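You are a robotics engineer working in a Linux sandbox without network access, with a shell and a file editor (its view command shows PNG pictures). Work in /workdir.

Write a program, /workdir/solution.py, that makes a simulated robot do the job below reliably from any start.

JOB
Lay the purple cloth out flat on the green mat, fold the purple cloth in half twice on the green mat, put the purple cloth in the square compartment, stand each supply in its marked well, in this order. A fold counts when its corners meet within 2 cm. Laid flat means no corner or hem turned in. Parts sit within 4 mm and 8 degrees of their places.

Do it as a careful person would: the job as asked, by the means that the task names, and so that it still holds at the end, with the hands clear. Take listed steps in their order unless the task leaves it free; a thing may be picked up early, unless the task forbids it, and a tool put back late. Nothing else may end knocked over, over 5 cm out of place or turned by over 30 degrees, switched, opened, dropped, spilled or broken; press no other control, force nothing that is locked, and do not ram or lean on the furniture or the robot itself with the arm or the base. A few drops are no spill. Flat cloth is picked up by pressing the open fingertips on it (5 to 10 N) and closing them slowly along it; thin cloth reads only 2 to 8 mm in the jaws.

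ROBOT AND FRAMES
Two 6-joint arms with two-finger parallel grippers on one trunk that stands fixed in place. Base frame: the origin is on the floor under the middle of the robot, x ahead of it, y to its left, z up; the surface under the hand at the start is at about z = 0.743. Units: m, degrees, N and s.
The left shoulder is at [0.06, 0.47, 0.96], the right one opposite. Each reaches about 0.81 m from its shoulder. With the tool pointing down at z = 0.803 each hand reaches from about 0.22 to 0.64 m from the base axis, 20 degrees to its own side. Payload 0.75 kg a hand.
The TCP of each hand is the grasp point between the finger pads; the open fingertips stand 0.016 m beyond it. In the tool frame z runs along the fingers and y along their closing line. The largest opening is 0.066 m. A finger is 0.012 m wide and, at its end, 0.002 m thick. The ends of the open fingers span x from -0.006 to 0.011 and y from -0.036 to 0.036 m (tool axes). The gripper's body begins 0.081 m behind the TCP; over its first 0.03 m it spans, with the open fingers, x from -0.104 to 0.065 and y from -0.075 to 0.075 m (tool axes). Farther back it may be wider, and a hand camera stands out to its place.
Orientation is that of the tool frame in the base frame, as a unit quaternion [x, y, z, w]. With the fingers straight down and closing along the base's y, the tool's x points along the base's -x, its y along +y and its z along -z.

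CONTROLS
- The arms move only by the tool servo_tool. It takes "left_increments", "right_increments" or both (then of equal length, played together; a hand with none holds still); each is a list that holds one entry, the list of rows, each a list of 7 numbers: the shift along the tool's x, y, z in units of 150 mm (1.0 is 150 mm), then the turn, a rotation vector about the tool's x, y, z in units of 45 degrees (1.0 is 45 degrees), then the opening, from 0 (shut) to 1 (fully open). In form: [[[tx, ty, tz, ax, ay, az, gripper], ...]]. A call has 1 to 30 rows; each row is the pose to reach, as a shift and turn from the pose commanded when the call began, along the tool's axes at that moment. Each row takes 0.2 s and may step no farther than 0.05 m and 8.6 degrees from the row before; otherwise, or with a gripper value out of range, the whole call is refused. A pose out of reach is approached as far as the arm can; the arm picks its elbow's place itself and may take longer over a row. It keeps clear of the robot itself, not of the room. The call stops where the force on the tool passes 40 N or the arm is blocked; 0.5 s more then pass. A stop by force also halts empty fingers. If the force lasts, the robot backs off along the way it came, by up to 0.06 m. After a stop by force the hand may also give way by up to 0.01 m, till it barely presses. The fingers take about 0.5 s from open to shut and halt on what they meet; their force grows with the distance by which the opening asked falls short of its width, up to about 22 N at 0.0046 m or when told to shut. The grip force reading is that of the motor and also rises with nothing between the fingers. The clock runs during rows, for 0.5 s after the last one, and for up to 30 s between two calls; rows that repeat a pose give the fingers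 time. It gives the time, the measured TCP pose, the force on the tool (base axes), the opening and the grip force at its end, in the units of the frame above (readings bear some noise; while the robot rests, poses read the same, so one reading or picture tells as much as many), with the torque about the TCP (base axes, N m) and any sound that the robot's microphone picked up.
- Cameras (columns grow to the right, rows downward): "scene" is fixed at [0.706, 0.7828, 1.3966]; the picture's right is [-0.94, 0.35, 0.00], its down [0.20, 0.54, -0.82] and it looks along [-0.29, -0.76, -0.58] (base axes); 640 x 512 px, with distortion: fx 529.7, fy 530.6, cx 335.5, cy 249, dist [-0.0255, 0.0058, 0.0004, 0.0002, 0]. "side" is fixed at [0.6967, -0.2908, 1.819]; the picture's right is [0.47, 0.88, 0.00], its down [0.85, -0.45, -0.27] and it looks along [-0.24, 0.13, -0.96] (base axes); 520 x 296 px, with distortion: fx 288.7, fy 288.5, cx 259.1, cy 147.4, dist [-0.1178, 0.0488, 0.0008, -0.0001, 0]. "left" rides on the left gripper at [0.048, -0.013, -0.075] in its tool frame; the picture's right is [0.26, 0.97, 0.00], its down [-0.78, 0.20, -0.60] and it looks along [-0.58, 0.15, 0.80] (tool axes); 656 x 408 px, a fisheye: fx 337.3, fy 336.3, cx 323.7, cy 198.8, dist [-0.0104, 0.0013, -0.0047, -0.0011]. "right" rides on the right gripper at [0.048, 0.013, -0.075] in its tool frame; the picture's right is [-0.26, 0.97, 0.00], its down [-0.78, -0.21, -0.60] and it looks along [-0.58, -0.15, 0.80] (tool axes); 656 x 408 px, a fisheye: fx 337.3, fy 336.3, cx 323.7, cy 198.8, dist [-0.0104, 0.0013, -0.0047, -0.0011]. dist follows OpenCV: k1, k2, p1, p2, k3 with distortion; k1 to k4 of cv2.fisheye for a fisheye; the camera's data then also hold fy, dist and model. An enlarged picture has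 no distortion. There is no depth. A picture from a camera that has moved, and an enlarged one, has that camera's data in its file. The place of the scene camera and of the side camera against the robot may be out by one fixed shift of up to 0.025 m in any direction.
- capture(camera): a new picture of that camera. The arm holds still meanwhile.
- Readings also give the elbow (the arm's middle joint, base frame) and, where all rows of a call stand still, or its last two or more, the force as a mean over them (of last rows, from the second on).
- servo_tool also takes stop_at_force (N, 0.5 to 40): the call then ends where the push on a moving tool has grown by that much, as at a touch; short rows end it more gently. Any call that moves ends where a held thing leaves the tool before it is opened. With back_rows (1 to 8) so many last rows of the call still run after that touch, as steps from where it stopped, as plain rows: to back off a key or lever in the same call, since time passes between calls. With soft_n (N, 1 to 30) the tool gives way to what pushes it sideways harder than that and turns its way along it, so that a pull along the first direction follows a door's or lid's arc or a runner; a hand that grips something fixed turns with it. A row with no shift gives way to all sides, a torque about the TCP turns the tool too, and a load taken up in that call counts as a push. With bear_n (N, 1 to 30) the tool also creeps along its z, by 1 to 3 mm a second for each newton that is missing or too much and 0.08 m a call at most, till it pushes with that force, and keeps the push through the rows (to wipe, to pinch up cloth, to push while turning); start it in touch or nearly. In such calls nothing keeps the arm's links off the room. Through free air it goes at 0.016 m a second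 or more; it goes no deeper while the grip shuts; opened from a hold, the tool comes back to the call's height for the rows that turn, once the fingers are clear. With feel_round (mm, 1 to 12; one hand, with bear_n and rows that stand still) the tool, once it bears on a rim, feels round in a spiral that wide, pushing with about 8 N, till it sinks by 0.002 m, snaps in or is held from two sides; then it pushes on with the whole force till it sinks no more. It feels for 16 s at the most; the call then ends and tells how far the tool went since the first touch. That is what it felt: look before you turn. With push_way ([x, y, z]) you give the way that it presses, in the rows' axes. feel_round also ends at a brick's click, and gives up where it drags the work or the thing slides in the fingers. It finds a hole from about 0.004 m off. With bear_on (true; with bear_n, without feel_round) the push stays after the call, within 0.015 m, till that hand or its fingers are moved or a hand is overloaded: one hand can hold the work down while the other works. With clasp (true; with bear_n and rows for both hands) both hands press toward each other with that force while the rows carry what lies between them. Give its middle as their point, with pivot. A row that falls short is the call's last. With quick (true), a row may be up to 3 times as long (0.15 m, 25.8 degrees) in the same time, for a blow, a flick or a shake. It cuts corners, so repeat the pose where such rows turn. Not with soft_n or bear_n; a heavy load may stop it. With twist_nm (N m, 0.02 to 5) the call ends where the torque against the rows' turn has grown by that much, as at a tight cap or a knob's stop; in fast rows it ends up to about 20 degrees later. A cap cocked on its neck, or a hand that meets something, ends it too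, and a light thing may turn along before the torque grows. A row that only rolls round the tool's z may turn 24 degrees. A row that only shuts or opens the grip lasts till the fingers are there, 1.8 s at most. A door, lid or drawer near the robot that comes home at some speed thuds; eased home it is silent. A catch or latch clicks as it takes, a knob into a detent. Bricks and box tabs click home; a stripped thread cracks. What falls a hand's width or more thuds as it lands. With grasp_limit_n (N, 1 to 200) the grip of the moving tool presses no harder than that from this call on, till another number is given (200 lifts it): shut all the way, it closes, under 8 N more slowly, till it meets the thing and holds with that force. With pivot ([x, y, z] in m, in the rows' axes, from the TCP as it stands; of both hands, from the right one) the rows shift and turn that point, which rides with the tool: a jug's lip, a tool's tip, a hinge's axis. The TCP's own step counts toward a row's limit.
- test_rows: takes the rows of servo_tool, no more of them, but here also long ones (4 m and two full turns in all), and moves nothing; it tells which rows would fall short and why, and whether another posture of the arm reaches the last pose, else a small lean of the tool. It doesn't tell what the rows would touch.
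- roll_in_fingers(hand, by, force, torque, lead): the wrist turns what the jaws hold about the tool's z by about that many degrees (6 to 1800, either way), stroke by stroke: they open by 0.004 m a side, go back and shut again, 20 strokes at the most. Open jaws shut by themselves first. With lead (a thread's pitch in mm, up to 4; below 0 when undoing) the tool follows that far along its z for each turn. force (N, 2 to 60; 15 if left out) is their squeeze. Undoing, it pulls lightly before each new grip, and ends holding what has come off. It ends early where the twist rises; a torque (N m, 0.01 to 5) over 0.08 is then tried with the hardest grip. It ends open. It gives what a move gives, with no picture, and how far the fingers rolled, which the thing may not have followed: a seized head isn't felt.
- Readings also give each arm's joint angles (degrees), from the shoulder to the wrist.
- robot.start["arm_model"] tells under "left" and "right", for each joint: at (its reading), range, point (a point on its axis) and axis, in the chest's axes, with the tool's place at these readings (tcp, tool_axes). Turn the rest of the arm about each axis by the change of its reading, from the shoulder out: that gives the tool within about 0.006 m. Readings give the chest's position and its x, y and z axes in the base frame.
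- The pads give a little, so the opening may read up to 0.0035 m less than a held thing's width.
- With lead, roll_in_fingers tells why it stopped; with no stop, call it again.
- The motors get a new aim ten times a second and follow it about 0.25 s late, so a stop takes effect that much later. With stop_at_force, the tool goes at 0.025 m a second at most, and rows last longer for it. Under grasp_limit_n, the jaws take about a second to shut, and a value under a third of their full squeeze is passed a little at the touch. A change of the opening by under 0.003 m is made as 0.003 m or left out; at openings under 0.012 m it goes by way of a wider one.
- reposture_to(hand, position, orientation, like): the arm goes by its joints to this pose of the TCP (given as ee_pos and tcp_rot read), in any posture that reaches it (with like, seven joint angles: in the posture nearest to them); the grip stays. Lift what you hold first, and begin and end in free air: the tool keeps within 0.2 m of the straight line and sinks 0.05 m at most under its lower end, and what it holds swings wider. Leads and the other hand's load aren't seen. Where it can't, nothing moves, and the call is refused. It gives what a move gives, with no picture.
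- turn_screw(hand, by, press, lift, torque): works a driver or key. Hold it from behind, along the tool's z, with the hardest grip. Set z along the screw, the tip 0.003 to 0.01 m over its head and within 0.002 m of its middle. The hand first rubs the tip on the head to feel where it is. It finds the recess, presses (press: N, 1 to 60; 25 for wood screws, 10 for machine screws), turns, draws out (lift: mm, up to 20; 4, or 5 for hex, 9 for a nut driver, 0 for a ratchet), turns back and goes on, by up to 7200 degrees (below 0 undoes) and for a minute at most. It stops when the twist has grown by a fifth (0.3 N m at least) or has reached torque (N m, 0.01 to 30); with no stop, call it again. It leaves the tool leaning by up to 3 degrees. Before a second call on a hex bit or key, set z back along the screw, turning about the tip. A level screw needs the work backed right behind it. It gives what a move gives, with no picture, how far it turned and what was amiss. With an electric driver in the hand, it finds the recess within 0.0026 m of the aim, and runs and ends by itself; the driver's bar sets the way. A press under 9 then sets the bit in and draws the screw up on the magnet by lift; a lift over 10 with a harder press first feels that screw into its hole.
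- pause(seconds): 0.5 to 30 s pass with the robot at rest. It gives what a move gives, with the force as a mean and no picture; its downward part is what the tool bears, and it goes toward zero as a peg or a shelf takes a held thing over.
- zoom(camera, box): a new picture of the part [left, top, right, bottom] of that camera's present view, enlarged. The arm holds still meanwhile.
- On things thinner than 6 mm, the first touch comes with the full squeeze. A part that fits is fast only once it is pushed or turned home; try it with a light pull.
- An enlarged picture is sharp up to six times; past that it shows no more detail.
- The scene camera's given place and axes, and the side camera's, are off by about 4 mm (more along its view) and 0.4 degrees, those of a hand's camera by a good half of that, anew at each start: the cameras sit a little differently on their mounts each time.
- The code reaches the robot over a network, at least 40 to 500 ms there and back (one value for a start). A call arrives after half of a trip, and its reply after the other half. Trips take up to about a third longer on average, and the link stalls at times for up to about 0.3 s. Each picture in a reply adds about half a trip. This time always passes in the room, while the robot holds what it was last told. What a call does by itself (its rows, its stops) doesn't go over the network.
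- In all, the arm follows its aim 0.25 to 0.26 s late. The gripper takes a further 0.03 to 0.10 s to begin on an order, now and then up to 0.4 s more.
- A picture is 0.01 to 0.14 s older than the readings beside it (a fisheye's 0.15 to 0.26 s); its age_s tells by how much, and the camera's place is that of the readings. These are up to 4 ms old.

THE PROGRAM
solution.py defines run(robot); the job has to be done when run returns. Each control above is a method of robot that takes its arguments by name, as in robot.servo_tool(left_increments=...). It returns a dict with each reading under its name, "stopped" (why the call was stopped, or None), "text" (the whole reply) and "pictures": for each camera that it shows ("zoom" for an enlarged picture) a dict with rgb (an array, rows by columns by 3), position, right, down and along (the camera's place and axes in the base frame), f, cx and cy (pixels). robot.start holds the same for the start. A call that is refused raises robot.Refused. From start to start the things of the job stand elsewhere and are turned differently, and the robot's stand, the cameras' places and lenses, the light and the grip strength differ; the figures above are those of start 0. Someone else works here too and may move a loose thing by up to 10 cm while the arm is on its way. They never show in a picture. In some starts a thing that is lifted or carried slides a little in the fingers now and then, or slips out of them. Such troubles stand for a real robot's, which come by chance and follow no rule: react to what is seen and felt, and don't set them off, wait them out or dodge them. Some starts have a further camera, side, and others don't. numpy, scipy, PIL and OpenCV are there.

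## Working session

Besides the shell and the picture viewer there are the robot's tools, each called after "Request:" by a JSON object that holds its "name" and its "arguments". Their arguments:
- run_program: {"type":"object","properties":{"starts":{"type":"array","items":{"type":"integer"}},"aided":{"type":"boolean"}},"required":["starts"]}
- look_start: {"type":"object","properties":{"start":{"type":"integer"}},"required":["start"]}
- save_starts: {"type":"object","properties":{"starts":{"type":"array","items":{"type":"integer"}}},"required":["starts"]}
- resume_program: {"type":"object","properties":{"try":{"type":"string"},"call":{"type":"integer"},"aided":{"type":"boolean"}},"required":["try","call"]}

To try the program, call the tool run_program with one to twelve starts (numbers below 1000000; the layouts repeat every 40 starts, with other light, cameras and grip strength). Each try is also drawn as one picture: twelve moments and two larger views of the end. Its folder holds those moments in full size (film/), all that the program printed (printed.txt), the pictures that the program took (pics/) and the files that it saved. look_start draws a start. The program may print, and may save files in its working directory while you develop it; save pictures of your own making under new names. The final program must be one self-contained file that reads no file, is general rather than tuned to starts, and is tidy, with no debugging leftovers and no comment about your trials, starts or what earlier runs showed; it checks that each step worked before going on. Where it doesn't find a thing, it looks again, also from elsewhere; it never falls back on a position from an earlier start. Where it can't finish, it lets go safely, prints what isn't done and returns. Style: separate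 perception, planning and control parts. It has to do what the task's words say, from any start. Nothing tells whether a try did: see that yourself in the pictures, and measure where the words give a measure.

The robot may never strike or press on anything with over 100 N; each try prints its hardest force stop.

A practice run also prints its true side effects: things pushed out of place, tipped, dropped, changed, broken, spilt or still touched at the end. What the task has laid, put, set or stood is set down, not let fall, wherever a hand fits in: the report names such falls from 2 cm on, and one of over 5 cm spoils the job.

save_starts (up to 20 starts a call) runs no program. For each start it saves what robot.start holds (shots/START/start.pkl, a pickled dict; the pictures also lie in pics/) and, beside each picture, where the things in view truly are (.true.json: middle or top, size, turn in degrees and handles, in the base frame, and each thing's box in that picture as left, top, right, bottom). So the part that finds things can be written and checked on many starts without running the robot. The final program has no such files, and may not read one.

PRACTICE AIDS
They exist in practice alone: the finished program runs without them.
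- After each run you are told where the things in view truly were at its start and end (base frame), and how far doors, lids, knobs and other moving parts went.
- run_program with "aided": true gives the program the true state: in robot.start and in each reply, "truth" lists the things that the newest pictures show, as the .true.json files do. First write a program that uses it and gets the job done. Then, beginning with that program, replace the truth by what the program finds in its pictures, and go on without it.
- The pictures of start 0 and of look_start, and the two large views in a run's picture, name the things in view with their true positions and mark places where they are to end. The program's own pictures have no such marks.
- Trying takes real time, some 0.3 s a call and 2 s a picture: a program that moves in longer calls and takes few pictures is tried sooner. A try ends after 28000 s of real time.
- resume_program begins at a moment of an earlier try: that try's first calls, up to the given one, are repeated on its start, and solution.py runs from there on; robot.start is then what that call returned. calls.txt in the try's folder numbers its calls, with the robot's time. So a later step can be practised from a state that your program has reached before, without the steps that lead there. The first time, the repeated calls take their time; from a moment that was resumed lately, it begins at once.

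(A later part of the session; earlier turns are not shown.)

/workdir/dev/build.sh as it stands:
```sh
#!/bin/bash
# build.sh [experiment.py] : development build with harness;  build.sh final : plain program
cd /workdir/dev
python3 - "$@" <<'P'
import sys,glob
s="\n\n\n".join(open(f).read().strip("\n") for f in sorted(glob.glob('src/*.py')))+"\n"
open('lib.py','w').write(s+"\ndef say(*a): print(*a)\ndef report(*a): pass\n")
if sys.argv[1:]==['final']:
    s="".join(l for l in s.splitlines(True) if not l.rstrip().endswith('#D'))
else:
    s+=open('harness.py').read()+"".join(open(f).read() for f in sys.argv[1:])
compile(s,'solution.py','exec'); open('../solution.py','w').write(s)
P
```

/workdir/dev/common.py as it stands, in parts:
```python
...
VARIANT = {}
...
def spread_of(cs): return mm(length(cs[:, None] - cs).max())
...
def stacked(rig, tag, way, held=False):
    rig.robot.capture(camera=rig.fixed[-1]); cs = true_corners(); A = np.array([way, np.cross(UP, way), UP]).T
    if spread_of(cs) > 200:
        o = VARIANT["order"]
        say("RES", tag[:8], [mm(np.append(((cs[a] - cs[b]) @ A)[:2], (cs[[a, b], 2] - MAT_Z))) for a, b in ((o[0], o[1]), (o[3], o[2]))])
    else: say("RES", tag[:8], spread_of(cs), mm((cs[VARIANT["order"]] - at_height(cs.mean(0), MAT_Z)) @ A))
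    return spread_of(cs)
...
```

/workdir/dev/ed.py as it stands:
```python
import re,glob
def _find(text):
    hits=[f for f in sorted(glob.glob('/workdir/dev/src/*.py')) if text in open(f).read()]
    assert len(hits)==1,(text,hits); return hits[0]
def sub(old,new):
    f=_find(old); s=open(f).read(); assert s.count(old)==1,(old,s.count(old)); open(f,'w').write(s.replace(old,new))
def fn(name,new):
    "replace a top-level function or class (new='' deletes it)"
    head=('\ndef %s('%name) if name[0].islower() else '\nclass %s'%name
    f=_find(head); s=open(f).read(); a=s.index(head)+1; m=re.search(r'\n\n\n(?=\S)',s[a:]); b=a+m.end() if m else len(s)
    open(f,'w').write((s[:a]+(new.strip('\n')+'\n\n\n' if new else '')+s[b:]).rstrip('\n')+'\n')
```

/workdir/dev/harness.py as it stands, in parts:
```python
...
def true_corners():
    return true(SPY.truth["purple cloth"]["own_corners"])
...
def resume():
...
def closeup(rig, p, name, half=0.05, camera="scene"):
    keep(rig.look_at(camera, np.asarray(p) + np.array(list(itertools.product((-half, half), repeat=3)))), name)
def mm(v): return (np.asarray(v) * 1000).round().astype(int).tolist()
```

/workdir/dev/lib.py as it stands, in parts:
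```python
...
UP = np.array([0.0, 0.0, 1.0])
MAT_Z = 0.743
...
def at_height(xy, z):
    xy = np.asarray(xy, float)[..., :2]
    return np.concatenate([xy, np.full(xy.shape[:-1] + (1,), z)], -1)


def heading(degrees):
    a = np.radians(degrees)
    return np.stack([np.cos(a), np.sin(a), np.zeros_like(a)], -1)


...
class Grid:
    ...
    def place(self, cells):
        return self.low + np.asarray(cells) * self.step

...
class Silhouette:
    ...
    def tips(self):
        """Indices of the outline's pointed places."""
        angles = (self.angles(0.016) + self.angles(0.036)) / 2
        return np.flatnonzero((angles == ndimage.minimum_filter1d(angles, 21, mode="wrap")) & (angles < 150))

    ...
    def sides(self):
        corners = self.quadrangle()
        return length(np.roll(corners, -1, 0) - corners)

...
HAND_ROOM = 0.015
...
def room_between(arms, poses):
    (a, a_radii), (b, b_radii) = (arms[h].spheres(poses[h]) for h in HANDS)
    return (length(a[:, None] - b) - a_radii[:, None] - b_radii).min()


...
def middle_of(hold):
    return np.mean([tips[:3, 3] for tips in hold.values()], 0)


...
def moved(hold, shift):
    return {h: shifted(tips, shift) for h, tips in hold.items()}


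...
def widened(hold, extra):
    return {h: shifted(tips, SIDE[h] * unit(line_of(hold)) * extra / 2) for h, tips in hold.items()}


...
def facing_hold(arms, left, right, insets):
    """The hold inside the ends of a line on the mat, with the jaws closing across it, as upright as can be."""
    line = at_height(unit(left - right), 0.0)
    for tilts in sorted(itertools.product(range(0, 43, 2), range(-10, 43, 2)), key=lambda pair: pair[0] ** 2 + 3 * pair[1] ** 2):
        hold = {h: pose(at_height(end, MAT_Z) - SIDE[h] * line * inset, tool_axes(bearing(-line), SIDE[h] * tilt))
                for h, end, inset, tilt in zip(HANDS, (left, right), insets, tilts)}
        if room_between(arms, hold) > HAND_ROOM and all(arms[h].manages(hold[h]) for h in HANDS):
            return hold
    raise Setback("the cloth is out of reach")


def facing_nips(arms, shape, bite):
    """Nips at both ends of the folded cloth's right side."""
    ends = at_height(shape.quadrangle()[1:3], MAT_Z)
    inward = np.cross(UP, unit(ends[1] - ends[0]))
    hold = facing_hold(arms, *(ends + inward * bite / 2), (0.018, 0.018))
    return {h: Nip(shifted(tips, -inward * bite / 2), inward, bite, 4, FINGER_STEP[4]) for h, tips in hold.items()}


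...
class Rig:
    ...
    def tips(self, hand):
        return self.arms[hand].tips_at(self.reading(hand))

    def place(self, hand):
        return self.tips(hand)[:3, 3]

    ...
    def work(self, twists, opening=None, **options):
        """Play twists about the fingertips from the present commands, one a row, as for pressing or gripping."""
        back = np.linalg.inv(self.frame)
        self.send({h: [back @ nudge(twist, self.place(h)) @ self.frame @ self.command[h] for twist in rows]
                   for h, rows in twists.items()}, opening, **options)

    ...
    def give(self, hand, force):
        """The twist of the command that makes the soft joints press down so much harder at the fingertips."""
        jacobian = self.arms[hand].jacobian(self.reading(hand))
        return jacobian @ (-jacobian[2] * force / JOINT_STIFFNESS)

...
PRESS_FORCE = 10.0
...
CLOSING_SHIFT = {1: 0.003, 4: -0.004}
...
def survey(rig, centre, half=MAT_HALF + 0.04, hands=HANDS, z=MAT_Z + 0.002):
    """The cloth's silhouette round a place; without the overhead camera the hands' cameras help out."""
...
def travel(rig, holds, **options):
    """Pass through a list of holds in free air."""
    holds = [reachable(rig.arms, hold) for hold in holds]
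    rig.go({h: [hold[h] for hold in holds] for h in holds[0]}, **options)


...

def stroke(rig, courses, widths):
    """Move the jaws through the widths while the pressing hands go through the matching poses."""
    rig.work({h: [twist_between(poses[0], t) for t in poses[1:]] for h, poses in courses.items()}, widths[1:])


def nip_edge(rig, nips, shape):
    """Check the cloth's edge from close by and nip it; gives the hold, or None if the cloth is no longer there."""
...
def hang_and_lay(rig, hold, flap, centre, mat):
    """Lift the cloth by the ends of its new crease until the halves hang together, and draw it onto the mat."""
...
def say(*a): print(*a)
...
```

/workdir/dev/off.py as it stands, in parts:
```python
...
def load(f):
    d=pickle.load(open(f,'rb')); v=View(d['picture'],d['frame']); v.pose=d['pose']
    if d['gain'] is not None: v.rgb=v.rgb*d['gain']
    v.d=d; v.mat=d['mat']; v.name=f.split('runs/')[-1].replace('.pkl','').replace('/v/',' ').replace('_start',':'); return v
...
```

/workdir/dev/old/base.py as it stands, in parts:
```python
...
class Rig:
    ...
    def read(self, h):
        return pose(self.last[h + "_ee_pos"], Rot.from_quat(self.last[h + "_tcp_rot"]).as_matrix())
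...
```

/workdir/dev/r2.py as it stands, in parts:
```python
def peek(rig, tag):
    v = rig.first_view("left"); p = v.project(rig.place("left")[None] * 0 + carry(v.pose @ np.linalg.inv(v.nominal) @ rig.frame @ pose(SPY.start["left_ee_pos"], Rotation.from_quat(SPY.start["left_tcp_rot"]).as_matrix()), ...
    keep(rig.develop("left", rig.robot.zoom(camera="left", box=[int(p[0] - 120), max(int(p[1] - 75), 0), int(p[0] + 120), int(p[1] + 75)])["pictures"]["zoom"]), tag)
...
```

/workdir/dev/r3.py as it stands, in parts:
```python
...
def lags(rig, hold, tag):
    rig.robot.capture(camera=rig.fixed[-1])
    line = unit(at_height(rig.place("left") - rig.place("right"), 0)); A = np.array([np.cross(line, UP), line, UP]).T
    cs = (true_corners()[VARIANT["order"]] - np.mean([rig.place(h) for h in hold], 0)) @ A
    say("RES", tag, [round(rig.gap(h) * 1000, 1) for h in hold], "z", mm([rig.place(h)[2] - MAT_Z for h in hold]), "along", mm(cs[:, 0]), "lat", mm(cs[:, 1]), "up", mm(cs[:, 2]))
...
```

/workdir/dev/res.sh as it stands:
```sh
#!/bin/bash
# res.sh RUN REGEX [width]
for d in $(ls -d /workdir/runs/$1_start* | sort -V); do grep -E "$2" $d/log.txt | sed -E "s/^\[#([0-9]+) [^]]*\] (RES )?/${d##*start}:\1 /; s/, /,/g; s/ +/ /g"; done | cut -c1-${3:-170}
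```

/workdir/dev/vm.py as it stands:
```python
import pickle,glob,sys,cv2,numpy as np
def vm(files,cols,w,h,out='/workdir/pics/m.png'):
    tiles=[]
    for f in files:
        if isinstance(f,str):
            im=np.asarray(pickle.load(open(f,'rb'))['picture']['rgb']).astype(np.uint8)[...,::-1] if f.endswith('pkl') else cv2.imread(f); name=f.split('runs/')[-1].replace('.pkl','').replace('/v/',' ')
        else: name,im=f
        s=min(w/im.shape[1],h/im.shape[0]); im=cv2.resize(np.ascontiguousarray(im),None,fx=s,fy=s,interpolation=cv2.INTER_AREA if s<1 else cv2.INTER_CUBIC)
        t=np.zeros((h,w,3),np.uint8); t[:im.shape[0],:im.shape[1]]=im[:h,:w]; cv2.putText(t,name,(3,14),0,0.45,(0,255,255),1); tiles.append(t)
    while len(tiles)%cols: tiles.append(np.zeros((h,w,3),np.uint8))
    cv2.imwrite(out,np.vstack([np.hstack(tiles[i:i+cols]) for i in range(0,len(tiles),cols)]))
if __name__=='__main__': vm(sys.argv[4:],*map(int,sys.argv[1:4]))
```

```bash
cd /workdir/dev; ./res.sh 049 "." 170; python3 vm.py 4 440 360 /workdir/runs/049_start257/d_*.png
```

```text
257:0 RESUME /workdir/runs/048_start257/log.pkl
257:2 CHECKPOINT resumed
257:4 tilts [22,4] [392,-68,743]
257:6 edge left -1
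257:7 edge right 0
257:9 step [(12.6,-0.4),(13.8,-0.1)]
257:10 step [(12.1,-0.1),(13.8,-0.0)]
257:10 force {'l': [-0.3,-1.8,4.1],'r': [1.7,0.2,1.3]} [array([-3.6, 9.4,12.1]),array([-9.3,-7.9,13.8])] level [-0.1,-0.0]
257:11 REPLY servo_tool ['stopped in row 10 (right hand): the held thing left the tool; the commanded pose is now the measured one']
257:14 pinch 2 13.0 [4.0,3.3] [[-143,85],[-153,82],[149,88],[151,88]]
257:16 hang [4.0,3.3] z [195,190] along [-14,1,2,6] lat [97,88,88,91] up [-134,-155,-154,-151]
257:26 folded 21 [[13,7,1],[-7,-1,4],[-6,-3,2],[-1,-2,1]]
257:27 [178,173,167,176] [394,-3]
257:29 edge left -2
257:30 edge right 1
257:33 step [(14.5,-0.1),(14.4,0.2)]
257:33 force {'l': [0.5,-0.4,3.7],'r': [1.5,-0.1,1.7]} [array([ 1.4,-5.6,14.5]),array([-7.2,-5.4,14.4])] level [4.4,4.7]
257:34 REPLY servo_tool ['stopped in row 6 (left hand): the held thing left the tool; the commanded pose is now the measured one']
257:37 nipped [3.0,7.9] z [21,2] along [156,156,154,155] lat [56,70,70,64] up [-6,-8,-9,-10]
257:41 hang [2.3,7.6] z [200,185] along [20,11,-3,2] lat [70,85,6,1] up [-150,-153,-192,-192]
257:51 rehung 165 [[30,50,2],[26,70,3],[-19,-36,1],[-37,-82,1]]
257:52 [230,229,230,229] [385,-157]
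257:52 END
```

View /workdir/pics/m.png

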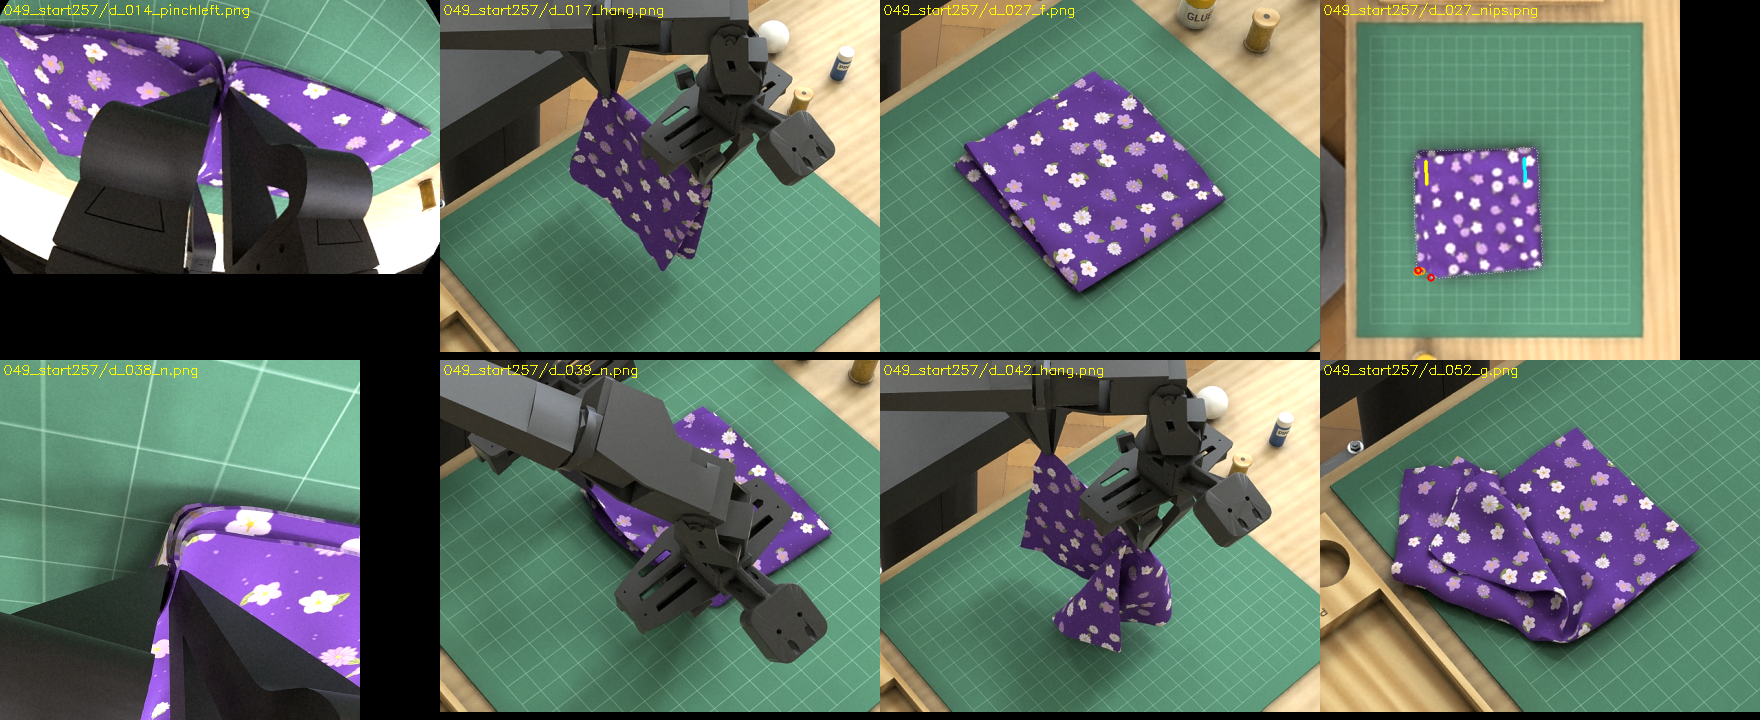

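```bash
cd /workdir/dev; cat > /tmp/x.py <<'E'
import pickle,glob,numpy as np
from scipy.spatial.transform import Rotation as R
np.set_printoptions(suppress=True,precision=1,linewidth=200)
E=pickle.load(open('/workdir/runs/049_start257/log.pkl','rb'))
for n,name,kw,r in E:
    if name=='servo_tool' and (8<=n<=15 or 31<=n<=40):
        s='%d '%n
        for h in ('left','right'):
            rows=np.array(kw[h+'_increments'][0]); Rm=R.from_quat(r[h+'_tcp_rot']).as_matrix()
            s+=' | %d d%s r%s pos%s F%s g%.1f'%(len(rows),Rm@rows[-1,:3]*150,Rm@rows[-1,3:6]*45,(np.array(r[h+'_ee_pos'])-[0.4,0,0.743])*1000,np.array(r[h+'_force']).round(),r[h+'_opening']*1000)
        print(s, r['stopped'])
        if n==34: print(r['text'][:900])
E
python3 - < /tmp/x.py
```

```text
8  | 3 d[ -0.2  -0.8 -16.6] r[-0.2 -0.   0.3] pos[-76.4 -53.2  23.5] F[ 1. -1. -2.] g46.2 | 3 d[ -0.5   2.3 -18.7] r[ 0.  -0.  -0.1] pos[ 63.  -58.3  29.5] F[4. 5. 0.] g46.2 None
9  | 2 d[ -5.3   8.8 -33.9] r[1.8 1.7 0.7] pos[-75.9 -53.7  17. ] F[-4.  9. 13.] g46.2 | 2 d[ -3.8  -6.3 -33. ] r[-1.6  0.9 -0.1] pos[ 64.2 -59.3  18.8] F[ -9. -10.  14.] g46.2 NoneTraceback (most recent call last):
  File "<stdin>", line 9, in <module>
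KeyError: 'right_increments'
```

```bash
cd /workdir/dev; sed -i "s/rows=np.array(kw\[h+'_increments'\]\[0\])/rows=np.array(kw.get(h+'_increments',[[[0]*7]])[0])/" /tmp/x.py; python3 - < /tmp/x.py
```

```text
8  | 3 d[ -0.2  -0.8 -16.6] r[-0.2 -0.   0.3] pos[-76.4 -53.2  23.5] F[ 1. -1. -2.] g46.2 | 3 d[ -0.5   2.3 -18.7] r[ 0.  -0.  -0.1] pos[ 63.  -58.3  29.5] F[4. 5. 0.] g46.2 None
9  | 2 d[ -5.3   8.8 -33.9] r[1.8 1.7 0.7] pos[-75.9 -53.7  17. ] F[-4.  9. 13.] g46.2 | 2 d[ -3.8  -6.3 -33. ] r[-1.6  0.9 -0.1] pos[ 64.2 -59.3  18.8] F[ -9. -10.  14.] g46.2 None
10  | 1 d[-0.  -0.   0.1] r[0.4 0.  0. ] pos[-75.8 -53.8  17. ] F[-4.  9. 12.] g46.2 | 1 d[0. 0. 0.] r[0. 0. 0.] pos[ 64.4 -59.   18.8] F[-9. -8. 14.] g46.2 None
11  | 10 d[0. 0. 0.] r[-0.  0.  0.] pos[-74.4 -54.8  17.6] F[-2.  6.  2.] g9.6 | 10 d[-0.  0.  0.] r[ 0. -0. -0.] pos[ 65.2 -57.4  19.5] F[-3. -3.  4.] g10.6 stopped in row 10 (right hand): the held thing left the tool; the commanded pose is now the measured one
12  | 1 d[-2.2  3.8 -8.6] r[0.6 0.7 0.3] pos[-74.1 -55.   17.1] F[ 2. -6.  8.] g9.6 | 1 d[ -2.8  -3.  -10. ] r[-0.8  0.4  0. ] pos[ 65.7 -57.   19.1] F[ 7.  6. 10.] g9.9 None
13  | 3 d[ 4.8 -5.  12.3] r[-1.1 -1.4 -0.4] pos[-72.5 -54.6  18.3] F[-1.  1.  0.] g4.0 | 3 d[ 2.8  4.1 11.5] r[ 1.1 -0.7 -0.1] pos[ 65.1 -57.1  20. ] F[-6. -6.  0.] g3.3 None
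15  | 8 d[-34.5   1.3 200.9] r[-1.9 -8.5 -1.6] pos[-77.6 -53.4 205.1] F[ 3. -6. -1.] g4.0 | 8 d[-32.3  -2.8 202.1] r[ 1.2 -9.3  0.4] pos[ 62.5 -59.4 207.3] F[ 5.  5. -0.] g3.3 None
31  | 3 d[ -0.8  -6.4 -13.2] r[-0.9 -0.   0.2] pos[-76.  -64.8  24.6] F[-1.  3. -0.] g38.3 | 3 d[  2.1   0.7 -14.2] r[ 0.6 -0.7 -0.1] pos[ 64.4 -74.6  32. ] F[-4. -3. -0.] g38.0 None
32  | 3 d[-1.   0.9 -0.1] r[-0.   0.1  0. ] pos[-78.  -61.5  18.3] F[  3. -10.  -2.] g38.3 | 3 d[-0.5  0.6 -1.4] r[-0.1  0.1 -0.1] pos[ 64.5 -73.3  32.3] F[1. 2. 1.] g38.0 None
33  | 2 d[ -4.1   4.3 -28. ] r[1.  1.1 0.3] pos[-76.7 -63.9  16.1] F[ 1. -6. 14.] g38.9 | 2 d[ -4.9  -6.1 -32.7] r[-1.7  1.1  0.4] pos[ 65.1 -73.9  19.7] F[-7. -5. 14.] g38.0 None
34  | 6 d[0.3 9.5 2.4] r[ 6.2 -0.2  0. ] pos[-77.2 -54.9  17.5] F[ 1. -4.  4.] g14.2 | 6 d[0.3 9.9 1.6] r[ 6.2 -0.2  0.1] pos[ 67.3 -64.7  20.5] F[-2. -1.  7.] g14.5 stopped in row 6 (left hand): the held thing left the tool; the commanded pose is now the measured one
time: 236.0
left_ee_pos: [0.3228, -0.0549, 0.7605]
left_tcp_rot: [0.044, 0.984, 0.083, 0.151]
left_force: [1.2, -3.7, 3.5]
left_ft_torque: [0.11, 0.06, 0.02]
left_opening: 0.0142
left_grip_force: 0.7
left_joint angles: [70.0, 67.1, 0.0, 37.2, -20.0, 78.7, 69.3]
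left_elbow: [0.163, 0.1889, 1.0219]
right_ee_pos: [0.4673, -0.0647, 0.7635]
right_tcp_rot: [0.017, 0.993, 0.113, -0.026]
right_force: [-1.6, -1.4, 7.1]
right_ft_torque: [0.18, -0.06, -0.03]
right_opening: 0.0145
right_grip_force: 1.3
right_joint angles: [40.8, 54.7, 0.0, 60.2, 13.6, 59.3, 36.4]
right_elbow: [0.2709, -0.287, 1.0852]
left joints allow a turn about the tool's z of: [240.0, -100.0]
right joints allow a turn about the tool's z of: [130.0, -210.0]
chest position: [-0.0001, 0.0001, 0.9601]
chest axes: [[1.0, 0.0, 0.0002], [0.0, 1.0, 0.0], [-0.0002, 0.0, 1.0]]
stopped in row 6 (left hand): the held thing left the tool; th
35  | 1 d[-2.4 -1.3 -0.7] r[ 0.2  0.1 -0.1] pos[-76.7 -58.3  24.5] F[ 1. -2.  2.] g13.9 | 1 d[-4.  -1.4 -9.6] r[-0.5  0.6 -0. ] pos[ 67.4 -64.2  20.3] F[ 6.  3. 10.] g14.5 None
36  | 4 d[ 3.9 -6.4  9.9] r[-0.6 -1.2 -0.2] pos[-75.2 -63.6  32.2] F[-2.  8.  0.] g3.0 | 4 d[2.6 0.1 9.1] r[ 1.1 -0.6 -0.2] pos[ 67.4 -64.5  20.9] F[2. 1. 4.] g7.9 None
40  | 10 d[-32.   55.  192.3] r[-12.3  -8.5  -1.6] pos[-84.  -45.5 209.6] F[-1. -0. -3.] g2.3 | 10 d[-29.4  52.3 196.4] r[-9.4 -8.8  0.4] pos[ 60.2 -53.5 202.3] F[ 0.  0. -4.] g7.6 None
```

```bash
cd /workdir/dev; cat > /tmp/y.py <<'E'
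import pickle,glob,numpy as np
from scipy.spatial.transform import Rotation as R
np.set_printoptions(suppress=True,precision=1,linewidth=200)
out={'pinch':[], 'nip':[]}
for d in sorted(glob.glob('/workdir/runs/03[89]_*')+glob.glob('/workdir/runs/045_*')):
    E=[e for e in pickle.load(open(d+'/log.pkl','rb')) if e[1]=='servo_tool']
    for i,(n,name,kw,r) in enumerate(E):
        hs=[h for h in ('left','right') if h+'_increments' in kw]
        rows=np.array(kw[hs[0]+'_increments'][0]); g=rows[:,6]*66
        if len(rows) in (6,10) and (np.diff(g)<-1).all():
            j=i+1
            while j<len(E) and j<i+5 and np.array(E[j][2].get(hs[0]+'_increments',[[[1]*7]])[0])[-1,6]>0: j+=1
            if j>=len(E): continue
            kind='pinch' if len(rows)==10 else 'nip'
            dist=np.linalg.norm(np.subtract(r['left_ee_pos'],r['right_ee_pos']))
            for h in hs: out[kind].append((d[-3:],n,h[0],round(dist,2),bool(r['stopped']),round((E[j-1][3][h+'_ee_pos'][2]-E[i-1][3][h+'_ee_pos'][2])*1000,1),round((E[j][3][h+'_ee_pos'][2]-E[i-1][3][h+'_ee_pos'][2])*1000,1),round(E[j][3][h+'_opening']*1000,1)))
for o in out['pinch']:
    if o[3]<0.2 and o[2]=='l': print(o)
for k in out:
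  for st in (0,1):
    a=np.array([o[5:] for o in out[k] if o[4]==st])
    print(k,st,len(a),np.percentile(a[:,0],[10,50,90,100]),np.percentile(a[:,1],[10,50,90,100]), 'miss', (a[:,2]<0.8).mean().round(2), a[a[:,2]<0.8][:,1])
E
python3 - < /tmp/y.py
```

```text
('245', 182, 'l', np.float64(0.14), True, 1.2, 2.2, 3.2)
('248', 190, 'l', np.float64(0.14), True, 0.6, 3.8, 2.7)
('248', 214, 'l', np.float64(0.14), True, 0.5, 0.3, 10.2)
('248', 234, 'l', np.float64(0.13), False, 0.1, 0.4, 3.9)
('250', 226, 'l', np.float64(0.14), True, 0.2, 1.5, 3.7)
('250', 247, 'l', np.float64(0.14), False, 0.2, 0.6, 7.3)
('251', 160, 'l', np.float64(0.14), True, 0.0, 0.4, 3.4)
('251', 186, 'l', np.float64(0.14), False, 0.0, 0.7, 4.5)
('252', 175, 'l', np.float64(0.13), True, -0.1, 0.0, 3.7)
('253', 291, 'l', np.float64(0.14), True, 0.0, 2.0, 2.5)
('253', 313, 'l', np.float64(0.14), False, 0.1, 0.6, 9.5)
('253', 332, 'l', np.float64(0.14), False, 0.1, 0.2, 10.1)
('254', 144, 'l', np.float64(0.15), False, -0.2, 0.3, 2.7)
('254', 160, 'l', np.float64(0.15), True, 0.4, 2.0, 2.7)
('254', 180, 'l', np.float64(0.15), True, 0.5, 2.9, 3.5)
('254', 201, 'l', np.float64(0.15), False, 0.2, 0.6, 9.0)
('255', 197, 'l', np.float64(0.14), True, 0.5, 6.3, 3.1)
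('255', 219, 'l', np.float64(0.14), False, 0.0, 0.4, 4.3)
('256', 119, 'l', np.float64(0.14), True, 0.4, 0.4, 2.6)
('256', 138, 'l', np.float64(0.14), True, 0.3, 1.1, 2.6)
('256', 158, 'l', np.float64(0.14), True, 2.0, 2.8, 4.0)
('256', 180, 'l', np.float64(0.14), True, 0.2, 0.9, 4.0)
('257', 128, 'l', np.float64(0.14), True, 0.0, 2.4, 3.6)
('258', 302, 'l', np.float64(0.14), True, 0.6, 1.4, 2.4)
('259', 155, 'l', np.float64(0.14), False, 0.1, 0.2, 3.7)
('259', 281, 'l', np.float64(0.14), True, 0.3, 1.0, 3.4)
('281', 146, 'l', np.float64(0.14), False, -0.2, 0.5, 8.6)
('282', 140, 'l', np.float64(0.14), True, 0.3, 3.3, 8.7)
('284', 165, 'l', np.float64(0.14), False, -0.1, 0.1, 8.7)
('287', 148, 'l', np.float64(0.14), False, 0.1, 0.4, 9.9)
('289', 159, 'l', np.float64(0.14), False, 0.0, 1.1, 4.0)
('291', 129, 'l', np.float64(0.14), False, -0.1, 0.5, 9.1)
('292', 154, 'l', np.float64(0.13), False, 0.0, 0.4, 8.4)
('294', 150, 'l', np.float64(0.15), True, 0.6, 2.4, 3.6)
('296', 135, 'l', np.float64(0.14), False, 0.2, 0.6, 3.8)
('297', 125, 'l', np.float64(0.14), True, 0.5, 4.4, 4.2)
('322', 125, 'l', np.float64(0.14), False, -0.1, 0.1, 2.4)
('325', 124, 'l', np.float64(0.14), True, -0.1, 1.3, 4.3)
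('327', 180, 'l', np.float64(0.15), False, -0.4, 0.2, 4.4)
('331', 146, 'l', np.float64(0.14), True, 0.1, 2.4, 2.4)
('336', 247, 'l', np.float64(0.15), False, 0.0, 0.5, 5.1)
('337', 209, 'l', np.float64(0.15), False, -0.2, 0.2, 2.9)
('338', 145, 'l', np.float64(0.15), False, -0.1, 0.0, 3.8)
pinch 0 63 [-0.2  0.   0.2  0.3] [-0.1  0.2  0.6  2.7] miss 0.0 []
pinch 1 100 [-0.2  0.2  0.6  2.9] [0.1 0.6 2.8 6.3] miss 0.0 []
nip 0 237 [-0.5  0.1  0.5  1.5] [-0.2  0.3  0.8  2.7] miss 0.03 [-0.3  0.5  0.9 -0.2  0.   0.   0.4 -0.8]
nip 1 152 [-0.4  0.2  1.2 10.5] [-0.1  0.6  3.6 11.6] miss 0.07 [ 0.4  0.6  0.8 -0.7  0.3  0.7  0.3  1.4  0.2  0.1]
```

```bash
cd /workdir/dev; cat >> /tmp/y.py <<'E'
print([o for o in out['nip'] if o[5]>2])
print(sorted(o[7] for o in out['nip'] if o[5]>2))
for d,n0 in [(o[0],o[1]) for o in out['nip'] if o[5]>4][:4]:
  E=pickle.load(open(glob.glob('/workdir/runs/0[34]*start%s/log.pkl'%d)[0],'rb'))
  for n,name,kw,r in E:
    if name=='servo_tool' and n0-4<=n<=n0+2:
        s='%s %d '%(d,n)
        for h in ('left','right'):
            rows=np.array(kw.get(h+'_increments',[[[0]*7]])[0]); Rm=R.from_quat(r[h+'_tcp_rot']).as_matrix()
            s+=' | %d d%s pos%s F%s J%s'%(len(rows),(Rm@rows[-1,:3]*150).round(),((np.array(r[h+'_ee_pos'])-[0.4,0,0.743])*1000).round(),np.array(r[h+'_force']).round(),np.array(r[h+'_joint angles'])[[1,3,4,5]].round())
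        print(s.replace('.','').replace('  ',' '), bool(r['stopped']))
E
python3 - < /tmp/y.py | tail -32
```

```text
('337', 209, 'l', np.float64(0.15), False, -0.2, 0.2, 2.9)
('338', 145, 'l', np.float64(0.15), False, -0.1, 0.0, 3.8)
pinch 0 63 [-0.2  0.   0.2  0.3] [-0.1  0.2  0.6  2.7] miss 0.0 []
pinch 1 100 [-0.2  0.2  0.6  2.9] [0.1 0.6 2.8 6.3] miss 0.0 []
nip 0 237 [-0.5  0.1  0.5  1.5] [-0.2  0.3  0.8  2.7] miss 0.03 [-0.3  0.5  0.9 -0.2  0.   0.   0.4 -0.8]
nip 1 152 [-0.4  0.2  1.2 10.5] [-0.1  0.6  3.6 11.6] miss 0.07 [ 0.4  0.6  0.8 -0.7  0.3  0.7  0.3  1.4  0.2  0.1]
[('245', 106, 'l', np.float64(0.3), True, 2.6, 2.6, 1.8), ('250', 131, 'l', np.float64(0.2), True, 9.8, 11.6, 30.1), ('250', 131, 'r', np.float64(0.2), True, 6.5, 4.9, 30.4), ('252', 86, 'l', np.float64(0.29), True, 3.7, -2.4, 36.6), ('252', 86, 'r', np.float64(0.29), True, 8.9, -3.4, 36.6), ('283', 75, 'r', np.float64(0.3), True, 6.3, 0.5, 2.4), ('286', 96, 'l', np.float64(0.28), True, 10.5, 10.6, 39.4), ('286', 96, 'r', np.float64(0.28), True, 7.3, 8.4, 39.8), ('321', 271, 'l', np.float64(0.29), True, 4.1, 0.7, 1.9), ('324', 106, 'l', np.float64(0.35), True, 2.8, 6.0, 1.6), ('327', 227, 'l', np.float64(0.15), True, 10.3, 10.3, 31.4), ('327', 227, 'r', np.float64(0.15), True, 8.5, 2.5, 31.7), ('331', 200, 'r', np.float64(0.25), True, 3.4, 2.6, 2.2)]
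[1.6, 1.8, 1.9, 2.2, 2.4, 30.1, 30.4, 31.4, 31.7, 36.6, 36.6, 39.4, 39.8]
250 127 | 2 d[ -7  9 -37] pos[76 -7 17] F[-6 8 10] J[62 49 16 53] | 2 d[ -4 -7 -25] pos[-124 -79  17] F[-1 -2 8] J[36 97 -4 45] False
250 128 | 1 d[0 0 0] pos[76 -7 17] F[-6 8 10] J[62 49 16 53] | 1 d[-0 -1 -1] pos[-125 -79  17] F[-2 -4 11] J[36 97 -4 45] False
250 129 | 1 d[0 0 0] pos[76 -7 17] F[-6 7 10] J[62 49 16 53] | 1 d[ 0 -0 0] pos[-125 -79  17] F[-2 -6 11] J[36 97 -3 46] False
250 130 | 1 d[0 0 0] pos[76 -7 17] F[-6 7 9] J[62 49 16 53] | 1 d[ 0 0 -0] pos[-124 -79  17] F[ 0 0 12] J[36 97 -3 46] False
250 131 | 6 d[14 2 0] pos[75 -9 17] F[-2 0 2] J[62 48 16 54] | 6 d[14 -1 -0] pos[-118 -79  17] F[1 1 6] J[37 97 -5 45] True
250 132 | 18 d[-425 -18 459] pos[-49 544 278] F[-4 -1 -1] J[ -9 108  2 83] | 1 d[0 0 0] pos[-119 -79  18] F[-0 -1 1] J[36 97 -5 46] False
250 127 | 2 d[ -7  9 -37] pos[76 -7 17] F[-6 8 10] J[62 49 16 53] | 2 d[ -4 -7 -25] pos[-124 -79  17] F[-1 -2 8] J[36 97 -4 45] False
250 128 | 1 d[0 0 0] pos[76 -7 17] F[-6 8 10] J[62 49 16 53] | 1 d[-0 -1 -1] pos[-125 -79  17] F[-2 -4 11] J[36 97 -4 45] False
250 129 | 1 d[0 0 0] pos[76 -7 17] F[-6 7 10] J[62 49 16 53] | 1 d[ 0 -0 0] pos[-125 -79  17] F[-2 -6 11] J[36 97 -3 46] False
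250 130 | 1 d[0 0 0] pos[76 -7 17] F[-6 7 9] J[62 49 16 53] | 1 d[ 0 0 -0] pos[-124 -79  17] F[ 0 0 12] J[36 97 -3 46] False
250 131 | 6 d[14 2 0] pos[75 -9 17] F[-2 0 2] J[62 48 16 54] | 6 d[14 -1 -0] pos[-118 -79  17] F[1 1 6] J[37 97 -5 45] True
250 132 | 18 d[-425 -18 459] pos[-49 544 278] F[-4 -1 -1] J[ -9 108  2 83] | 1 d[0 0 0] pos[-119 -79  18] F[-0 -1 1] J[36 97 -5 46] False
252 83 | 3 d[ 3 -9 -21] pos[-129 156  26] F[ 0 -0 1] J[ 27 113  1 41] | 3 d[ -0 -0 -25] pos[106  2 29] F[-3 -6 0] J[ 66 43 -39 57] False
252 84 | 3 d[ 1 -1 1] pos[-129 155  27] F[ 1 -1 1] J[ 27 113  1 40] | 3 d[ 0 0 -0] pos[107  3 30] F[-3 -5 1] J[ 66 43 -39 58] False
252 85 | 2 d[ -3  5 -21] pos[-128 155  16] F[-1 1 11] J[ 29 113  1 39] | 2 d[ -6 -6 -37] pos[107  5 21] F[-5 -9 10] J[ 68 41 -38 57] False
252 86 | 6 d[ -1 -12 -1] pos[-127 165  15] F[0 1 3] J[ 29 113  1 40] | 6 d[ -1 -12 -0] pos[109 -0 21] F[-2 -3 3] J[ 67 43 -40 57] True
252 87 | 1 d[0 0 0] pos[-127 163  15] F[-0 -0 2] J[ 29 113  1 40] | 19 d[ 54 -528 266] pos[ -42 -508 276] F[ 1 -1 -3] J[-11 110  1 80] False
283 71 | 1 d[0 0 0] pos[214 137 20] F[-3 1 10] J[64 42 -5 55] | 1 d[-2 -2 -6] pos[-86 101 24] F[-1 -4 0] J[71 26 -6 76] False
283 72 | 1 d[0 0 0] pos[214 137 20] F[-3 1 9] J[64 42 -5 55] | 1 d[-2 -2 -6] pos[-88 96 16] F[ 3 4 -0] J[71 28 -7 76] False
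283 73 | 1 d[0 0 0] pos[214 137 20] F[-3 2 10] J[64 42 -5 55] | 1 d[-2 -2 -6] pos[-88 95 14] F[4 8 3] J[71 28 -7 75] False
283 74 | 1 d[0 0 0] pos[215 137 20] F[-3 1 10] J[64 42 -5 55] | 1 d[-2 -2 -5] pos[-89 94 14] F[4 7 0] J[71 28 -7 76] False
283 75 | 6 d[ -3 -12  1] pos[215 126 20] F[ 7 -5 2] J[65 41 -1 54] | 6 d[ 4 -12  2] pos[-86 82 19] F[-4 -8 -0] J[ 70 28 -10 79] True
283 76 | 1 d[-4 -1 -0] pos[213 127 20] F[10 -7 2] J[64 42 -1 54] | 1 d[ 1 -1 -4] pos[-86 83 20] F[1 1 1] J[ 70 28 -10 79] False
283 77 | 4 d[ 4 -6 12] pos[212 124 21] F[-2 2 -0] J[64 42 -0 54] | 4 d[ 4 0 10] pos[-85 80 15] F[1 3 0] J[ 70 30 -10 78] False
```

```bash
cd /workdir/dev; grep -h "REPLY" ../runs/045_start327/log.txt | cut -c1-220 | tail -5; cat > /tmp/x.py <<'E'
exec(open('ed.py').read())
sub("""    stroke(rig, courses, widths)
    rig.work({h: [np.pad(nip.way * CLOSING_SHIFT[layers], (0, 3)) - rig.give(h, PRESS_FORCE * ease) for ease in (0.3, 0.5, 0.7, 1.0)]
              for h, nip in nips.items()}, [widths[-1], 0.0])
""","""    heights = {h: rig.place(h)[2] for h in nips}
    stroke(rig, courses, widths)
    shifts = {h: nip.way * CLOSING_SHIFT[layers] + UP * min(heights[h] + 0.001 - rig.place(h)[2], 0.0) for h, nip in nips.items()}
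    rig.work({h: [np.pad(shift, (0, 3)) - rig.give(h, PRESS_FORCE * ease) for ease in (0.3, 0.5, 0.5, 0.7)]
              for h, shift in shifts.items()}, [widths[-1], 0.0])
""")
sub("if room_between(arms, hold) > HAND_ROOM and all(arms[h].manages","if room_between(arms, hold) > HAND_ROOM + 0.005 and all(arms[h].manages")
E
python3 - < /tmp/x.py
cat > x.py <<'E'
def experiment(robot):
    rig, mat = resume(); shape = survey(rig, mat); cs = true_corners()
    VARIANT["order"] = [1, 0, 3, 2]
    stacked(rig, "folded", heading(0.0))
    nips = facing_nips(rig.arms, shape, 0.034)
    hold = nip_edge(rig, nips, shape); lags(rig, hold, "nipped"); peek(rig, "n")
    travel(rig, [moved(hold, UP * 0.04)], pace=0.014); lags(rig, hold, "lifted"); peek(rig, "l")
    hang_and_lay(rig, widened(hold, 0.002), 0.030, np.array([max(0.40, mat[0] - 0.06), mat[1] - 0.09, MAT_Z + 0.01]), mat)
    shape = survey(rig, mat); stacked(rig, "rehung", heading(0.0)); closeup(rig, at_height(shape.centre, MAT_Z), "g", 0.09); say("RES", mm(shape.sides()), mm(shape.centre))
def hanging(rig, hold):
    lags(rig, hold, " hang"); closeup(rig, middle_of({h: rig.tips(h) for h in hold}) - UP * 0.07, "hang", 0.11)
    if spread_of(true_corners()) > 70: raise Exception("lost")
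E
./build.sh common.py r1.py r2.py r3.py x.py; sed -n '1,3p;140,150p' ../runs/049_start257/calls.txt | cut -c1-100; wc -l ../runs/049_start257/calls.txt
```

```text
[#200 308s r1311] REPLY servo_tool ["right hand out of reach, approached as far as the arm can: row 1 (row 1: the arm would meet the robot's body; short by 0.008 m and 5.0 degrees)"]
[#201 309s r1312] REPLY servo_tool ["right hand out of reach, approached as far as the arm can: row 1 (row 1: the arm would meet the robot's body; short by 0.008 m and 5.0 degrees)"]
[#227 349s r1438] REPLY servo_tool ['stopped in row 6 (left hand): the force on the tool passed its limit at 40 N (the readings are from after the stop); the commanded pose is now the measured one']
[#241 370s r1496] REPLY servo_tool ['stopped in row 6 (right hand): the held thing left the tool; the commanded pose is now the measured one']
[#262 403s r1630] REPLY servo_tool ['stopped in row 6 (right hand): the held thing left the tool; the commanded pose is now the measured one']
1 3.2 s servo_tool
2 3.4 s capture
3 3.7 s zoom
140 221.2 s servo_tool
141 222.1 s reposture_to
142 223.0 s reposture_to
143 223.2 s zoom
144 223.4 s zoom
145 224.1 s capture
146 224.3 s zoom
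147 228.8 s servo_tool
148 229.0 s capture
149 229.3 s capture
150 230.9 s servo_tool
171 ../runs/049_start257/calls.txt
```

Request:
{"name": "resume_program", "arguments": {"try": "049_start257", "call": 145, "aided": true}}

```text
start 257: the program ran to its end; ended at 249 s after 24 calls; force stops 0; side effects: kit crepe is still touched; picture: runs/050_start257/film.png
truly, at the start (base frame, m): purple cloth middle [0.533, 0.312, 0.766], its own corners [[0.482, 0.407, 0.741], [0.488, 0.288, 0.741], [0.468, 0.223, 0.741], [0.558, 0.383, 0.756]], 18% lying open; green mat top [0.425, -0.04, 0.743], turned -90.0 degrees; square compartment top [0.452, -0.395, 0.745], turned -90.0 degrees; small foam ball middle [0.276, 0.293, 0.762], turned -73.0 degrees; small glue pot middle [0.319, 0.213, 0.761], turned 55.0 degrees; blue pin tube middle [0.369, 0.327, 0.764], turned 68.0 degrees; red ribbon roll middle [0.388, 0.434, 0.755], turned 10.0 degrees; gold thread bobbin middle [0.379, 0.236, 0.76], turned 75.0 degrees
truly, at the end (base frame, m): purple cloth middle [0.419, -0.046, 0.853], its own corners [[0.307, -0.028, 0.799], [0.322, -0.021, 0.798], [0.386, -0.044, 0.744], [0.372, -0.052, 0.744]], 10% lying open; green mat top [0.425, -0.04, 0.743], turned -90.0 degrees; square compartment top [0.452, -0.395, 0.745], turned -90.0 degrees; small foam ball middle [0.276, 0.293, 0.762], turned -73.0 degrees; small glue pot middle [0.319, 0.213, 0.761], turned 55.0 degrees; blue pin tube middle [0.369, 0.327, 0.764], turned 68.0 degrees; red ribbon roll middle [0.388, 0.434, 0.755], turned 10.0 degrees; gold thread bobbin middle [0.379, 0.236, 0.76], turned 75.0 degrees; wooden kit case middle [0.41, -0.395, 0.752], turned -90.0 degrees
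Exception: lost
```

```bash
cd /workdir/dev; ./res.sh 050 "." 170; python3 vm.py 4 440 360 /workdir/runs/050_start257/d_*.png
```

```text
257:0 RESUME /workdir/runs/049_start257/log.pkl
257:2 CHECKPOINT resumed
257:5 folded 21 [[13,7,1],[-7,-1,4],[-6,-3,2],[-1,-2,1]]
257:7 edge left -1
257:8 edge right 0
257:11 step [(7.1,-0.6),(8.8,0.3)]
257:12 step [(8.1,-0.5),(11.7,0.3)]
257:13 step [(9.0,-0.3),(11.5,0.3)]
257:13 force {'l': [-0.6,-1.7,4.6],'r': [1.2,-0.0,1.9]} [array([-2.3, 6.9, 9. ]),array([-1.3,-0.4,11.5])] level [3.8,4.4]
257:14 REPLY servo_tool ['stopped in row 6 (right hand): the held thing left the tool; the commanded pose is now the measured one']
257:17 nipped [2.0,7.3] z [15,3] along [149,144,144,146] lat [55,71,70,65] up [-8,-6,-8,-8]
257:20 lifted [2.0,4.0] z [59,53] along [129,122,123,124] lat [58,76,73,67] up [-55,-54,-55,-55]
257:23 hang [2.0,2.6] z [203,188] along [20,14,-4,3] lat [67,82,16,3] up [-142,-141,-195,-195]
257:24 Traceback (most recent call last):
 File "solution.py",line 2626,in run
 try: (globals().get("experiment") or _main)(SPY)
 ~~~~~~~~~~~~~~~~~~~~~~~~~~~~~~~~~~~~~~^^^^^
 File "solution.py",line 2781,in experiment
 hang_and_lay(rig,widened(hold,0.002),0.030,np.array([max(0.40,mat[0] - 0.06),mat[1] - 0.09,MAT_Z + 0.01]),mat)
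 ~~~~~~~~~~~~^^^^^^^^^^^^^^^^^^^^^^^^^^^^^^^^^^^^^^^^^^^^^^^^^^^^^^^^^^^^^^^^^^^^^^^^^^^^^^^^^^^^^^^^^^^^^^^^^^^^^^^^^^
 File "solution.py",line 2028,in hang_and_lay
 hanging(rig,hold) #D
 ~~~~~~~^^^^^^^^^^^
 File "solution.py",line 2785,in hanging
 if spread_of(true_corners()) > 70: raise Exception("lost")
 ^^^^^^^^^^^^^^^^^^^^^^^
Exception: lost
257:24 END
```

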